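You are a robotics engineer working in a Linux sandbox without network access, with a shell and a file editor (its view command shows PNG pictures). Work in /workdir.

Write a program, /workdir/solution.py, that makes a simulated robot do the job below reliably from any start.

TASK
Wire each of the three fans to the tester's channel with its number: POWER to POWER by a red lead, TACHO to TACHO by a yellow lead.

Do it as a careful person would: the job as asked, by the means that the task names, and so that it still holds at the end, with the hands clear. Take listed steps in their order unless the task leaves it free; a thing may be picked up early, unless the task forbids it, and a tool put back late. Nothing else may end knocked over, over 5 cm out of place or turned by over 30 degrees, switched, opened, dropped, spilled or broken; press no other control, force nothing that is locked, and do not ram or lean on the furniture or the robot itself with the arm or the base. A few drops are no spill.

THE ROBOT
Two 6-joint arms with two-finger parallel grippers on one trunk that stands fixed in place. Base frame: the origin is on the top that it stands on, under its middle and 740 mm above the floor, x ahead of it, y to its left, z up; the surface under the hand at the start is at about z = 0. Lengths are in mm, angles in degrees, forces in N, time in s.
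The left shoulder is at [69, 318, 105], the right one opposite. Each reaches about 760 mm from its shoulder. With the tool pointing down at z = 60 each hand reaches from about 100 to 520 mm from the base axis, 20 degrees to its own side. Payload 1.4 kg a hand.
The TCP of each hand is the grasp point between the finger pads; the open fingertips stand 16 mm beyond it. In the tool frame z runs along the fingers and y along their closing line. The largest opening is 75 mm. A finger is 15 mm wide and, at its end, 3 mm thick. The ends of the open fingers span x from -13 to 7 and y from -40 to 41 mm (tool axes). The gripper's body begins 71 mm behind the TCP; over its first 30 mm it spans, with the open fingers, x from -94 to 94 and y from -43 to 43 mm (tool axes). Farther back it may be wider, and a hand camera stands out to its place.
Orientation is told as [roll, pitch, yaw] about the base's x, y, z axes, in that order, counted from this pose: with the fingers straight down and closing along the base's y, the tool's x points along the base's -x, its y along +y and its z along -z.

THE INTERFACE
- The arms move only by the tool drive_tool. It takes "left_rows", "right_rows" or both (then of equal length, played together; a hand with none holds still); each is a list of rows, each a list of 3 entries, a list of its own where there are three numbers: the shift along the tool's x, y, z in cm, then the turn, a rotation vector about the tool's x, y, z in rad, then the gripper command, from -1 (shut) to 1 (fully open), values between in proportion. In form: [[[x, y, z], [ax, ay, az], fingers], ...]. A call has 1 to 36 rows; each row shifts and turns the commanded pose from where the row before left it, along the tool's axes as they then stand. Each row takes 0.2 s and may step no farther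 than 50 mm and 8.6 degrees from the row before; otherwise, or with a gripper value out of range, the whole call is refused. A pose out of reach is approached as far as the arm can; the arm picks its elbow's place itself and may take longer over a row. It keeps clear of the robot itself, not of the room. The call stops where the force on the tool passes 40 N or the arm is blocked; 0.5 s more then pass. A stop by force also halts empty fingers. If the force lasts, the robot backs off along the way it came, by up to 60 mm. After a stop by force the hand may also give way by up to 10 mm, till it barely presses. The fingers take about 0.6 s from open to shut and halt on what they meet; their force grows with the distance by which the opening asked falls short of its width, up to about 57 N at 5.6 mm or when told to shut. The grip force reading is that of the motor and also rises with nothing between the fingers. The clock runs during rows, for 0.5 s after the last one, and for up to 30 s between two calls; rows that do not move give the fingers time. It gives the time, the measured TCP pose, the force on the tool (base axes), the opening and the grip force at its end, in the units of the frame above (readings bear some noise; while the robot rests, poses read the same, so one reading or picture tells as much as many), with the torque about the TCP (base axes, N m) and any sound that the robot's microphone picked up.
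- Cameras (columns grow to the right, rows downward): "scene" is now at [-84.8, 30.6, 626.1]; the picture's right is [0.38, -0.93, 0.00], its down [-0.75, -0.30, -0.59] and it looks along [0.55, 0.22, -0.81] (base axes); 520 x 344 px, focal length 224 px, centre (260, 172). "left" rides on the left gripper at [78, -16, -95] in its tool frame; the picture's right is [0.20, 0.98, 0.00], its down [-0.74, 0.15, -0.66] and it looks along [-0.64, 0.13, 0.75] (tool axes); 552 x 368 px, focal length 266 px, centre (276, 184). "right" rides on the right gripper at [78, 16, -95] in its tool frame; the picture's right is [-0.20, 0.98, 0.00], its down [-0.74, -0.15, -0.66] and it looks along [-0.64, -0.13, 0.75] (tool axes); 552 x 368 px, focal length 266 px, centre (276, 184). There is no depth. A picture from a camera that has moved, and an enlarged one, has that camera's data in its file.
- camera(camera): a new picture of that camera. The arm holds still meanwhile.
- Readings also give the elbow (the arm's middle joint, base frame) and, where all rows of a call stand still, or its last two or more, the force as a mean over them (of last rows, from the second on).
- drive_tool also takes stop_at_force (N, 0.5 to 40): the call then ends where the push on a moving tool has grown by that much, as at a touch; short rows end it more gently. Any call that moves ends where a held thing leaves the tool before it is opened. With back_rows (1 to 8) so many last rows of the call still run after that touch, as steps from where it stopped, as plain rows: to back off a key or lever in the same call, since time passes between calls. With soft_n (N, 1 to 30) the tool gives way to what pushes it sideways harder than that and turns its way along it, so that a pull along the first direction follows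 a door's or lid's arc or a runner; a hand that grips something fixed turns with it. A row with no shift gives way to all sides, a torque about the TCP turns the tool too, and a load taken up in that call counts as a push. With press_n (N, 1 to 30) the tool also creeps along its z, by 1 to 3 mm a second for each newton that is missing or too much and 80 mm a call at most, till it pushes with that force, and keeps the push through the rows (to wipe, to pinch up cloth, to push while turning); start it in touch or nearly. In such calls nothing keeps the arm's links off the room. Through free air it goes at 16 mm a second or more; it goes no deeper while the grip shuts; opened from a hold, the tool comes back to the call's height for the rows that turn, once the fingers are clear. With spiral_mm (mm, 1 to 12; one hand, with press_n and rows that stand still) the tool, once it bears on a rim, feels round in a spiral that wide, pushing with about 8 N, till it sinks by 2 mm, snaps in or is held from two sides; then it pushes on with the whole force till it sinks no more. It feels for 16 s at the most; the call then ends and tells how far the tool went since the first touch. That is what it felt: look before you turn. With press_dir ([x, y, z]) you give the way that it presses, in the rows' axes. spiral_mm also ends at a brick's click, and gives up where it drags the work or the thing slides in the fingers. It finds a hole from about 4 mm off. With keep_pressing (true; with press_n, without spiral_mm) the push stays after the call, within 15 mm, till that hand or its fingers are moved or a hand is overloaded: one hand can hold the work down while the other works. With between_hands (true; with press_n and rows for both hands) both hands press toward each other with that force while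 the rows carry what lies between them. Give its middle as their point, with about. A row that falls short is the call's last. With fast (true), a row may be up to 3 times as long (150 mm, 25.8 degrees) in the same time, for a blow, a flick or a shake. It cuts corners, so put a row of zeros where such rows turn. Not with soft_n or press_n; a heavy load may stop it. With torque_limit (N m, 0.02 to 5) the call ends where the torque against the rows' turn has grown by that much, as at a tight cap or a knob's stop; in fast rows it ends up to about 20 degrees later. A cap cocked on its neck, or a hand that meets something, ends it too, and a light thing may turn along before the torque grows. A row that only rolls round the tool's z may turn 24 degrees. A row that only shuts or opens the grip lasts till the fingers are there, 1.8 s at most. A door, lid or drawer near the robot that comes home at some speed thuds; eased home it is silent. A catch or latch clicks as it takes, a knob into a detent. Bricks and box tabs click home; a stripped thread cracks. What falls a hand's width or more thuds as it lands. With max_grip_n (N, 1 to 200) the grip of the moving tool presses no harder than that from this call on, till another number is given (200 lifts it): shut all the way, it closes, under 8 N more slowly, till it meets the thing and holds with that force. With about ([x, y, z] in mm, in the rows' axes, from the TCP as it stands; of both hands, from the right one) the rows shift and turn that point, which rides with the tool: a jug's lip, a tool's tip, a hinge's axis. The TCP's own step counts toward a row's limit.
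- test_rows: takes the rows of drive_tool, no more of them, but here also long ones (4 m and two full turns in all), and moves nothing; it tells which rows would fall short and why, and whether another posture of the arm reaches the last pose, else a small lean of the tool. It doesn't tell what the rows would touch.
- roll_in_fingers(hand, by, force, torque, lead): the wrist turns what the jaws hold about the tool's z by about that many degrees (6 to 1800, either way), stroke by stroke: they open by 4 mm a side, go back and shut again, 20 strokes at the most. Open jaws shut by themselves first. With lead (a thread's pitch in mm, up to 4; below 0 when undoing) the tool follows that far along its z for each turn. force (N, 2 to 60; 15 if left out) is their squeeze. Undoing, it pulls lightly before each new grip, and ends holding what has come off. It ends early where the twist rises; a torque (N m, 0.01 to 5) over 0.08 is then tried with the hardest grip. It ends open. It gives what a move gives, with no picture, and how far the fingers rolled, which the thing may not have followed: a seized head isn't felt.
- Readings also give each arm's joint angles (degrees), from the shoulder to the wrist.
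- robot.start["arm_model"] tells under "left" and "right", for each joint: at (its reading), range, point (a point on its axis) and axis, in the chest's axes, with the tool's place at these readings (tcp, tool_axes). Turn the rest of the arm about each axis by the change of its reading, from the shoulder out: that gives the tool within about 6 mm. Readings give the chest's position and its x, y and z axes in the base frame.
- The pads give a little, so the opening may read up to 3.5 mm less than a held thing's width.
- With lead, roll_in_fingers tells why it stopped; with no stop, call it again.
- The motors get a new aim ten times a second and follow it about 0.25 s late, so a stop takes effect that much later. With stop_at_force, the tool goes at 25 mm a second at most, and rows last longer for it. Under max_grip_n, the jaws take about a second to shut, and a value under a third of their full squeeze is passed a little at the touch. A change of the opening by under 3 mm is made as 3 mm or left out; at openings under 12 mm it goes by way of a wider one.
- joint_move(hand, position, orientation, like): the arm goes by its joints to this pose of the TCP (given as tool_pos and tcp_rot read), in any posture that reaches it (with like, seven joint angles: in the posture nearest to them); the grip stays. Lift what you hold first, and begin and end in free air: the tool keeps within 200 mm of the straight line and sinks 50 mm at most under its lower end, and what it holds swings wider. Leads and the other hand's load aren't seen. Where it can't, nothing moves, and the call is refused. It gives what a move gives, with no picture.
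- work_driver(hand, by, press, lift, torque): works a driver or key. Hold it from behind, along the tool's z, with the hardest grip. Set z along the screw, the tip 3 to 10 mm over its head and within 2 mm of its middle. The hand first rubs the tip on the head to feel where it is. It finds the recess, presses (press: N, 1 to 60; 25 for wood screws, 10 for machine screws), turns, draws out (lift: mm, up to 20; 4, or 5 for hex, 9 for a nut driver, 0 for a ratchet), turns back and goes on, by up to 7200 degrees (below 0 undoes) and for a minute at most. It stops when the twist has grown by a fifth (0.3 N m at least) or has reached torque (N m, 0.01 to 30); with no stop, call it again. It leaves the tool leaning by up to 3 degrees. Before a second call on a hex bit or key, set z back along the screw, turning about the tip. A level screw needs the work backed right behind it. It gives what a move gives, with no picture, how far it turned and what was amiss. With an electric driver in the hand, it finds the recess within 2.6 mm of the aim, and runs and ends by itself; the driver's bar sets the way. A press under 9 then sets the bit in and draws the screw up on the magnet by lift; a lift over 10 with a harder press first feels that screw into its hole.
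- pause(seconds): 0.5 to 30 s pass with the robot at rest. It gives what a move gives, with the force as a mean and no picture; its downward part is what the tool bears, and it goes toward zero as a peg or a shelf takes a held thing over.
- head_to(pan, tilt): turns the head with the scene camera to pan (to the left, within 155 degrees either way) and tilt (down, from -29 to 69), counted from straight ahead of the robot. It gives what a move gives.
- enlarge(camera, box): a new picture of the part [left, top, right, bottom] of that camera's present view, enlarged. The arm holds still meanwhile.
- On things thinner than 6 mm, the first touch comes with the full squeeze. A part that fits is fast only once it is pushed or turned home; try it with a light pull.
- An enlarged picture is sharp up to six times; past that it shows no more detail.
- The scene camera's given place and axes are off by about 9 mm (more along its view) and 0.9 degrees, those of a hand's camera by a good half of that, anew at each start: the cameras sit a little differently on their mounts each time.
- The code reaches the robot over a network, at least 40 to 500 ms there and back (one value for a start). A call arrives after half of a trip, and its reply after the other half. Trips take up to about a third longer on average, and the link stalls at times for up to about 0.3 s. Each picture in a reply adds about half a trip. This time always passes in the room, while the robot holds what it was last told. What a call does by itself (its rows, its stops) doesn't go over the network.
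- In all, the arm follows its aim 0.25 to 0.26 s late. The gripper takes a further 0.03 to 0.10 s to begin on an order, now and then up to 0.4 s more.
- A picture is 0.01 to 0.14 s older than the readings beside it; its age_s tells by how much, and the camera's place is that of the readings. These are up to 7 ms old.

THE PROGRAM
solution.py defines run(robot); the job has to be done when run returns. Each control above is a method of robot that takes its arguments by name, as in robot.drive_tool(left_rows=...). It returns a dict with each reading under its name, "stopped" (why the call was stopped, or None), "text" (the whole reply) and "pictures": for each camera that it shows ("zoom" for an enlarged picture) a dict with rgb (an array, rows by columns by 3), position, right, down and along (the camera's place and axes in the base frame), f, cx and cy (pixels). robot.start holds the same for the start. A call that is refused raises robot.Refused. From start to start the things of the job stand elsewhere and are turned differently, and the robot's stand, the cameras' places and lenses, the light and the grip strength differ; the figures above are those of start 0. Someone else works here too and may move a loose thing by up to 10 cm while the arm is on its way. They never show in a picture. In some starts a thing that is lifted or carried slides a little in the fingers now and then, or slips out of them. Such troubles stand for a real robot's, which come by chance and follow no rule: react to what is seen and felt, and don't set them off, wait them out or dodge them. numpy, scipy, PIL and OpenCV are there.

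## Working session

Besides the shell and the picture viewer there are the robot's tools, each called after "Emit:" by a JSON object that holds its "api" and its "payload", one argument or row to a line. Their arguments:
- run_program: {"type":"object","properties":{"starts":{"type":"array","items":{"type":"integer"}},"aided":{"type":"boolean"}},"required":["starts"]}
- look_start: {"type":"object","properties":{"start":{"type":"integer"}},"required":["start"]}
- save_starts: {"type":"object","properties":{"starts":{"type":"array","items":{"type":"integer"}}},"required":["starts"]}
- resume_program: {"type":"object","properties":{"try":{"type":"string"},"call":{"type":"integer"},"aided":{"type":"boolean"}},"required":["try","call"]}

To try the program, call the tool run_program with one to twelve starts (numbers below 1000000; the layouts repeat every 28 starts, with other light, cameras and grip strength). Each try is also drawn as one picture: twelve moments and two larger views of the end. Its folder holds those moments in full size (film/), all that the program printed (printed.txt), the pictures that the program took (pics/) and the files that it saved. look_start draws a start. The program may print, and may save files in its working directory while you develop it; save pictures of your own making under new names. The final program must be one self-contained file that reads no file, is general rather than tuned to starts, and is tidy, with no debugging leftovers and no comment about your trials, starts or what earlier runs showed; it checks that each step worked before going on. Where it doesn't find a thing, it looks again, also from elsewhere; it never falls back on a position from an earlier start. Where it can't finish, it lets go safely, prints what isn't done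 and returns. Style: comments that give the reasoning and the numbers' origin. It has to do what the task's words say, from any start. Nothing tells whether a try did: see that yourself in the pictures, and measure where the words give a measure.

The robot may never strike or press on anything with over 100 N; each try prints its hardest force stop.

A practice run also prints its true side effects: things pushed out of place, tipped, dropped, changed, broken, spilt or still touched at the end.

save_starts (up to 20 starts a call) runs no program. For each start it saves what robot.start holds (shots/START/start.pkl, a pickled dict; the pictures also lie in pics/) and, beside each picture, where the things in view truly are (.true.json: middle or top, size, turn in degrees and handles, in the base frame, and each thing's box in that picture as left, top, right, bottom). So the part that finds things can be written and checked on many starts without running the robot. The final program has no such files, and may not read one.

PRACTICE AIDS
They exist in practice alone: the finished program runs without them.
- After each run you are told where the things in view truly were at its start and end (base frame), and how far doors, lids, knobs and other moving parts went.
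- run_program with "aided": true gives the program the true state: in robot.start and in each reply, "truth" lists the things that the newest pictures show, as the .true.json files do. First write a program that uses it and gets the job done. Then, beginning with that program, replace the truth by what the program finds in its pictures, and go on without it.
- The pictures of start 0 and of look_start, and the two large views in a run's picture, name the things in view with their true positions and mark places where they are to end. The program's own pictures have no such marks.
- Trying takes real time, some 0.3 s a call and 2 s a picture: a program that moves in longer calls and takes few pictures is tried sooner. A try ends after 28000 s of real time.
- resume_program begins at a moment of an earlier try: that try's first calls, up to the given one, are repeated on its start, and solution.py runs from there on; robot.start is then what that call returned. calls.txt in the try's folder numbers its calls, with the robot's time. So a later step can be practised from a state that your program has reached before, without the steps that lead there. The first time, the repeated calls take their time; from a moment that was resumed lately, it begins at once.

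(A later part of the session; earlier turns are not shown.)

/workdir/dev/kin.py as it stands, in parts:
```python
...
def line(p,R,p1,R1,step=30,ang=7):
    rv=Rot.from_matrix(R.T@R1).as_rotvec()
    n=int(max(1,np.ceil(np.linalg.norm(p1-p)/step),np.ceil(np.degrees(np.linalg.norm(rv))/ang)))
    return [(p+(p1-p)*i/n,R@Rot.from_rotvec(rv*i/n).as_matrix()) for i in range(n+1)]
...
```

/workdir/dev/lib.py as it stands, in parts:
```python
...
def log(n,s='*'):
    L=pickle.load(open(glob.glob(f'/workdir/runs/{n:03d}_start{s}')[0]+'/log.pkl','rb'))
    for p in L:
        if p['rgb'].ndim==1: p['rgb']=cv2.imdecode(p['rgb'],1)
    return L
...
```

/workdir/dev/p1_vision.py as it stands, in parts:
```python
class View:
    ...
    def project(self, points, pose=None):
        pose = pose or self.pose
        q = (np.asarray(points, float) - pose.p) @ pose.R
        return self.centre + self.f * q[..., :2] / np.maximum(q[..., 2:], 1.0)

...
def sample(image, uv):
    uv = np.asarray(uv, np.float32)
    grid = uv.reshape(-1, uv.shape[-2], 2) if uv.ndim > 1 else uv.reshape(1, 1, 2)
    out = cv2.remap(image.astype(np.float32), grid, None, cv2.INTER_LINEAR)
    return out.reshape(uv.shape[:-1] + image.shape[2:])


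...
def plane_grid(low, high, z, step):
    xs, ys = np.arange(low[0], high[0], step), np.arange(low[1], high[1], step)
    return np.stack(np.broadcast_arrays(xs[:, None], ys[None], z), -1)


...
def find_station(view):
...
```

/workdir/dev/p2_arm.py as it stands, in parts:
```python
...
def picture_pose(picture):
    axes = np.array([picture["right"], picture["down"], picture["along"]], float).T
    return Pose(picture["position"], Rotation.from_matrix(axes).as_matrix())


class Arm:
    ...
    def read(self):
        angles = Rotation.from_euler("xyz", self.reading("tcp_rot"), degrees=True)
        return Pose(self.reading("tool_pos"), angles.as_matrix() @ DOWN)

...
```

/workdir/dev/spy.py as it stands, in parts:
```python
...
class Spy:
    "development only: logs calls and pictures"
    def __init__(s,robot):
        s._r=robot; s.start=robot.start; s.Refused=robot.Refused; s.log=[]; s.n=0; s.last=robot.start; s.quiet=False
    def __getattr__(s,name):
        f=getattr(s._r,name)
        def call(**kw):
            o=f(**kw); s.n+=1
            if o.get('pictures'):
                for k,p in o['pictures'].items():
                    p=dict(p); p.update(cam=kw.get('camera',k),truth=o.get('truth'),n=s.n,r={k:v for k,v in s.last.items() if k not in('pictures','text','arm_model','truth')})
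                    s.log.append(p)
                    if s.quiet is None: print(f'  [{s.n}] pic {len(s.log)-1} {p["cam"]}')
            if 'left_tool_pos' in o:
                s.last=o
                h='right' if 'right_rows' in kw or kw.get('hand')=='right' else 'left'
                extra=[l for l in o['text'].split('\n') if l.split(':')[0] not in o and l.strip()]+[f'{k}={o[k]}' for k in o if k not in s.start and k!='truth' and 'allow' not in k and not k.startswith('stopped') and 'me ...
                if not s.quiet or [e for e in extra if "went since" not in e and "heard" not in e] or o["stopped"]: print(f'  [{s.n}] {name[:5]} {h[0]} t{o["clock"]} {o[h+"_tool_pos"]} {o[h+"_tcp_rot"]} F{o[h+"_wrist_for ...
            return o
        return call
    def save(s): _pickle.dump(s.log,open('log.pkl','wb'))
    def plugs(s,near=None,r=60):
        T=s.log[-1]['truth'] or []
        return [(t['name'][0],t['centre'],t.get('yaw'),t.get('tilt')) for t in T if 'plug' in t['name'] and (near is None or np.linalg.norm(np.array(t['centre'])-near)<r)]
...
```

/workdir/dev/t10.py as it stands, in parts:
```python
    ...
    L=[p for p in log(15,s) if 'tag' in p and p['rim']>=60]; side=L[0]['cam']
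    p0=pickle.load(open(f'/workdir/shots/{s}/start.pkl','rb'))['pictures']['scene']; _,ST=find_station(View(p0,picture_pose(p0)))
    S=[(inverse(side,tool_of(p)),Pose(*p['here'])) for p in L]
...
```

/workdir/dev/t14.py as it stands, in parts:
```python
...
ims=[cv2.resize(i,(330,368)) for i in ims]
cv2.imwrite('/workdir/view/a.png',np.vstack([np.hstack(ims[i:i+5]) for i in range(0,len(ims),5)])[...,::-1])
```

Emit:
{"api": "run_program", "payload": {
  "starts": [0,3,8]
}}

```text
start 0: the program ran to its end; ended at 178 s after 68 calls; force stops 0; side effects: none; picture: runs/021_start0/film.png
truly, at the start (base frame, mm): red test lead middle [261.0, 489.0, 3.0]; red plug middle [183.0, 420.0, 7.0], turned -115.0 degrees; red plug middle [223.0, 393.0, 7.0], turned -114.0 degrees; red test lead middle [355.0, -164.0, 3.0]; red plug middle [345.0, -62.0, 7.0], turned -94.0 degrees; red plug middle [393.0, -68.0, 7.0], turned -81.0 degrees; red test lead middle [441.0, 520.0, 4.0]; red plug middle [475.0, 422.0, 7.0], turned -154.0 degrees; red plug middle [517.0, 450.0, 7.0], turned -96.0 degrees; yellow test lead middle [178.0, -107.0, 3.0]; yellow plug middle [184.0, -2.0, 7.0], turned -105.0 degrees; yellow plug middle [230.0, -16.0, 7.0], turned -113.0 degrees; yellow test lead middle [424.0, 562.0, 4.0]; yellow plug middle [364.0, 476.0, 7.0], turned -108.0 degrees; yellow plug middle [412.0, 455.0, 7.0], turned -38.0 degrees; yellow test lead middle [468.0, -138.0, 3.0]
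truly, at the end (base frame, mm): red test lead middle [439.0, 279.0, 72.0]; red plug middle [417.0, 220.0, 59.0], turned 180.0 degrees; red plug middle [339.0, 308.0, 16.0], turned -125.0 degrees; red test lead middle [355.0, -164.0, 3.0]; red plug middle [345.0, -62.0, 7.0], turned -94.0 degrees; red plug middle [393.0, -68.0, 7.0], turned -81.0 degrees; red test lead middle [441.0, 520.0, 4.0]; red plug middle [475.0, 422.0, 7.0], turned -130.0 degrees; red plug middle [517.0, 450.0, 7.0], turned -96.0 degrees; yellow test lead middle [178.0, -107.0, 3.0]; yellow plug middle [184.0, -2.0, 7.0], turned -105.0 degrees; yellow plug middle [230.0, -16.0, 7.0], turned -113.0 degrees; yellow test lead middle [424.0, 562.0, 4.0]; yellow plug middle [369.0, 474.0, 7.0], turned -104.0 degrees; yellow plug middle [412.0, 454.0, 7.0], turned -51.0 degrees; yellow test lead middle [468.0, -138.0, 3.0]
[17] [r[240 255   7]@-55, r[-93 225   7]@-124, r[198 228   7]@-59, r[-54 198   7]@-124, y[136 262   7]@-110, y[ 88 284   7]@-110]
[17] grasp r[-93 225   7]@-124 56.0 [20.  0.] True
[28] hold [13.5  0.  17.4] 72 0.65
[40] push 6 [1. 8. 0.] [33. -9. -8.] 2.8
[43] hold [-1.1  0.1 29.4] 30 0.84
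[48] hold [-0.6  0.1 28.3] 28 0.72
[51] tip [-0.5  0.2  4.3] 0.2 212 yaw 0
  [52] drive l t128.5 [405.1, 222.0, 70.0] [0.4, -29.2, 0.1] F[0.5, 0.5, -2.8] w13.0 g57.9 {'press_n': 25, 'spiral_mm': 4} stopped in row 10 (left hand): it sank and bears again, or is held from two sides; the commanded pose is now the measured one ['the left tool went since the first touch=[-1.0, 0.3, -7.2]', 'heard=snap']
[53] pressed [-0.  -0.1 -9.7] ['snap']
[63] [r[240 255   7]@-56, r[198 228   7]@-59, r[ 62 112   7]@149, y[ 93 282   7]@-104, y[136 262   7]@-110]
[64] grasp r[ 62 112   7]@149 -19.1 [-10.   0.] True
TROUBLE the red plug isn't where it was seen

start 3: the program ran to its end; ended at 229 s after 111 calls; force stops 0; side effects: none; picture: runs/021_start3/film.png
truly, at the start (base frame, mm): red test lead middle [216.0, 22.0, 3.0]; red plug middle [198.0, -80.0, 7.0], turned -76.0 degrees; red plug middle [246.0, -77.0, 7.0], turned -76.0 degrees; red test lead middle [371.0, -676.0, 3.0]; red plug middle [373.0, -573.0, 7.0], turned -101.0 degrees; red plug middle [420.0, -585.0, 7.0], turned -88.0 degrees; red test lead middle [587.0, -13.0, 3.0]; yellow test lead middle [237.0, -688.0, 3.0]; yellow plug middle [225.0, -584.0, 7.0], turned -95.0 degrees; yellow plug middle [273.0, -590.0, 7.0], turned -103.0 degrees; yellow test lead middle [377.0, -16.0, 3.0]; yellow plug middle [301.0, -89.0, 7.0], turned -117.0 degrees; yellow plug middle [341.0, -115.0, 7.0], turned -133.0 degrees; yellow test lead middle [505.0, -668.0, 3.0]; yellow plug middle [463.0, -571.0, 7.0], turned -78.0 degrees; yellow plug middle [510.0, -563.0, 7.0], turned -86.0 degrees
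truly, at the end (base frame, mm): red test lead middle [352.0, -267.0, 142.0]; red plug middle [417.0, -279.0, 59.0], turned -179.0 degrees; red plug middle [277.0, -279.0, 59.0], turned 1.0 degrees; red test lead middle [371.0, -676.0, 3.0]; red plug middle [373.0, -573.0, 7.0], turned -101.0 degrees; red plug middle [420.0, -585.0, 7.0], turned -88.0 degrees; red test lead middle [587.0, -13.0, 3.0]; red plug middle [573.0, -116.0, 7.0], turned -74.0 degrees; red plug middle [621.0, -111.0, 7.0], turned -73.0 degrees; yellow test lead middle [237.0, -688.0, 3.0]; yellow plug middle [225.0, -584.0, 7.0], turned -95.0 degrees; yellow plug middle [273.0, -590.0, 7.0], turned -103.0 degrees; yellow test lead middle [382.0, -22.0, 3.0]; yellow plug middle [332.0, -112.0, 7.0], turned -33.0 degrees; yellow plug middle [347.0, -118.0, 7.0], turned -115.0 degrees; yellow plug middle [463.0, -571.0, 7.0], turned -78.0 degrees
[15] [r[-78 225   7]@-86, r[-30 228   7]@-86, y[ 66 192   7]@-123, y[ 25 218   7]@-123, r[344 194   7]@-84]
[15] grasp r[-78 225   7]@-86 94.0 [20.  0.] True
[26] hold [14.9 -0.1 17.1] 69 0.74
[38] push 5 [-0.  7.  2.] [23. -1. -6.] 1.1
[41] hold [ 1.6 -0.  28.9] 34 0.92
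[46] hold [ 1.6  0.  28.7] 33 0.91
[51] tip [-0.5 -0.3  1.4] 0.5 214 yaw 0
  [52] drive r t111.1 [404.4, -277.1, 82.2] [3.7, -37.9, -2.4] F[-0.5, 0.6, -0.1] w12.9 g58.1 {'press_n': 25, 'spiral_mm': 4} stopped in row 10 (right hand): it sank and bears again, or is held from two sides; the commanded pose is now the measured one ['the right tool went since the first touch=[-0.4, 0.3, -7.0]', 'heard=snap']
[53] pressed [  0.4  -0.2 -10.1] ['snap']
[61] [r[297 190   7]@-84, r[344 194   7]@-84, r[ 37 215   7]@137, y[ 55 195   7]@-118]
[62] grasp r[ 37 215   7]@137 -31.5 [10.  0.] True
[72] hold [13.3 -0.2 17.5] 65 0.73
[85] push 7 [2. 3. 1.] [31. -8. -8.] 2.9
[88] hold [-0.9 -0.1 27. ] 24 0.91
[93] hold [ 0.5  0.  26.4] 26 0.9
[98] tip [0.5 0.3 3.8] 0.2 446 yaw 0
  [99] drive r t196.9 [266.8, -275.2, 79.7] [3.7, -30.5, -2.2] F[-1.2, 0.2, -1.5] w12.9 g57.7 {'press_n': 25, 'spiral_mm': 4} stopped in row 10 (right hand): it sank and bears again, or is held from two sides; the commanded pose is now the measured one ['the right tool went since the first touch=[-0.2, 0.2, -6.7]', 'heard=snap']
[100] pressed [  0.4  -0.1 -10.1] ['snap']
[110] [y[ 71 188   7]@-118, y[ 55 195   7]@-108, r[343 194   7]@-83, r[296 189   7]@-84]

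start 8: the program ran to its end; ended at 224 s after 108 calls; force stops 0; side effects: none; picture: runs/021_start8/film.png
truly, at the start (base frame, mm): red test lead middle [91.0, 84.0, 4.0]; red plug middle [112.0, -21.0, 7.0], turned -168.0 degrees; red plug middle [151.0, 4.0, 7.0], turned -106.0 degrees; red test lead middle [577.0, -378.0, 3.0]; red plug middle [488.0, -326.0, 7.0], turned -40.0 degrees; red plug middle [521.0, -291.0, 7.0], turned 45.0 degrees; red test lead middle [184.0, 164.0, 3.0]; red plug middle [273.0, 111.0, 7.0], turned -7.0 degrees; red plug middle [287.0, 157.0, 7.0], turned -6.0 degrees; yellow test lead middle [526.0, -496.0, 3.0]; yellow plug middle [452.0, -422.0, 7.0], turned -56.0 degrees; yellow test lead middle [152.0, 58.0, 3.0]; yellow plug middle [241.0, 1.0, 7.0], turned -23.0 degrees; yellow plug middle [257.0, 47.0, 7.0], turned -25.0 degrees; yellow test lead middle [745.0, -421.0, 3.0]; yellow plug middle [680.0, -338.0, 7.0], turned -64.0 degrees
truly, at the end (base frame, mm): red test lead middle [354.0, -133.0, 140.0]; red plug middle [322.0, -214.0, 60.0], turned -135.0 degrees; red plug middle [421.0, -115.0, 60.0], turned -135.0 degrees; red plug middle [521.0, -291.0, 7.0], turned 45.0 degrees; red test lead middle [184.0, 164.0, 3.0]; red plug middle [273.0, 111.0, 7.0], turned -7.0 degrees; red plug middle [287.0, 157.0, 7.0], turned -6.0 degrees; yellow test lead middle [151.0, 60.0, 3.0]; yellow plug middle [239.0, 9.0, 7.0], turned -24.0 degrees; yellow plug middle [257.0, 47.0, 7.0], turned -68.0 degrees
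[15] [r[-15 314   7]@-112, r[ 32 303   7]@-112, r[193 292   7]@-62, r[235 314   7]@-62, y[ 92 239   7]@-65, y[136 260   7]@-67]
[15] grasp r[ 32 303   7]@-112 67.9 [10.  0.] True
[26] hold [17.  -0.1 12.9] 81 0.75
[38] push 6 [1. 8. 1.] [39. -3. -9.] 3.0
[41] hold [-0.5  0.1 27.4] 34 0.8
[46] hold [-0.9 -0.1 28.2] 36 0.86
[49] tip [-0.6 -0.2  1.6] 1.0 242 yaw 0
  [50] drive r t105.8 [406.9, -120.1, 73.8] [2.7, -39.9, 39.3] F[1.3, 0.2, -1.3] w13.0 g59.9 {'press_n': 25, 'spiral_mm': 4} stopped in row 10 (right hand): it sank and bears again, or is held from two sides; the commanded pose is now the measured one ['the right tool went since the first touch=[-0.5, -0.4, -6.8]', 'heard=snap']
[51] pressed [  1.5  -0.  -10.4] ['snap']
[60] [r[ 93 204   7]@152, r[238 315   7]@-62, r[195 292   7]@-62, y[137 259   7]@-67, y[ 93 239   7]@-64]
[61] grasp r[ 93 204   7]@152 -41.9 [-10.  10.] True
[72] hold [21.7  0.8 13.5] 101 0.61
[83] push 5 [ 2. 15.  1.] [ 41. -13. -10.] 3.2
[86] hold [-0.8 -0.1 29. ] 44 0.92
[91] hold [-0.8 -0.1 28.7] 42 0.81
[96] tip [-0.5 -0.1  2.5] 0.1 418 yaw 0
  [97] drive r t200.4 [304.3, -227.8, 71.5] [2.8, -48.2, 39.3] F[-2.2, -0.2, 0.8] w13.0 g60.2 {'press_n': 25, 'spiral_mm': 4} stopped in row 10 (right hand): it sank and bears again, or is held from two sides; the commanded pose is now the measured one ['the right tool went since the first touch=[-1.2, -1.0, -7.7]', 'heard=snap']
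[98] pressed [ 0.7 -0.2 -9.5] ['snap']
[107] [r[195 292   7]@-61, r[238 315   7]@-62, y[137 260   7]@-66, y[ 97 245   7]@-60]
```

```bash
cd /workdir/dev; cat > snaps.py <<'E'
exec(open('/workdir/dev/lib.py').read())
import os
n=int(sys.argv[1]); cols=int(sys.argv[2]); sc=float(sys.argv[3]); ims=[]
starts=sys.argv[4].split(',') if len(sys.argv)>4 else sorted(int(d.split('start')[1]) for d in glob.glob(f'/workdir/runs/{n:03d}_start*'))
sel=sys.argv[5] if len(sys.argv)>5 else ':'
for s in starts:
    S=[(i,p) for i,p in enumerate(log(n,s)) if p['cam']=='scene']
    for i,p in eval('S['+sel+']'):
        im=cv2.resize(p['rgb'],(int(520*sc),int(344*sc)),interpolation=cv2.INTER_AREA); cv2.putText(im,f"s{s}:{i} [{p['n']}]",(3,14),0,.5,(255,255,255),1); ims.append(im)
while len(ims)%cols: ims.append(ims[0]*0)
cv2.imwrite('/workdir/view/a.png',np.vstack([np.hstack(ims[i:i+cols]) for i in range(0,len(ims),cols)])[...,::-1])
E
python snaps.py 21 4 0.8
```

```text
(no output)
```

View /workdir/view/a.png

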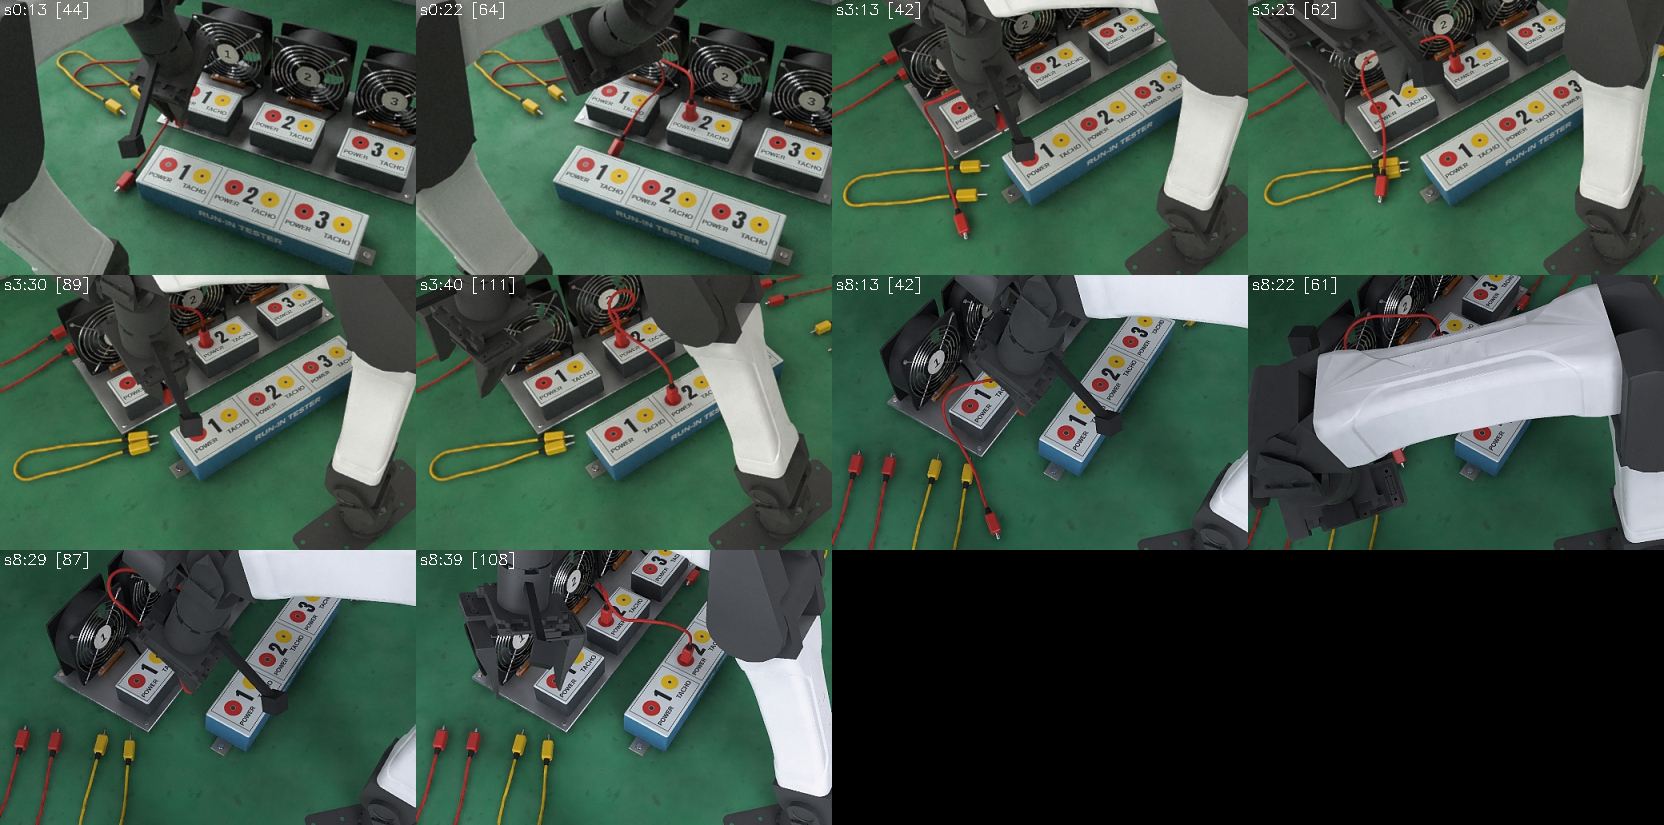

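```bash
cd /workdir/dev; ls ../runs/021_start3 ../runs/021_start3/film | head -30; cat > t16.py <<'E'
exec(open('lib.py').read())
ims=[]
for s in (0,1,3,5,8,9,14,15,18,20,23,27):
    p=pickle.load(open(f'/workdir/shots/{s}/start.pkl','rb'))['pictures']['scene']; v=View(p,picture_pose(p)); _,ST=find_station(v)
    g=plane_grid((-300,-600),(600,600),0,3)[::-1,::-1]; im=sample(v.rgb,v.project(ST(g))).astype('u1').copy()
    for x in (100,200,300,400): cv2.line(im,(0,(600-x)//3),(400,(600-x)//3),(255,255,255) if x==300 else (120,120,120),1)
    cv2.putText(im,str(s),(3,14),0,.5,(255,255,255),1); ims.append(im)
cv2.imwrite('/workdir/view/a.png',np.vstack([np.hstack(ims[i:i+4]) for i in range(0,12,4)])[...,::-1])
E
python t16.py
```

```text
../runs/021_start3:
calls.txt
film
film.png
log.pkl
pics
printed.txt
solution.py

../runs/021_start3/film:
00_0s.png
01_20s.png
02_41s.png
03_63s.png
04_74s.png
05_95s.png
06_106s.png
07_130s.png
08_146s.png
09_173s.png
10_192s.png
11_229s.png
```

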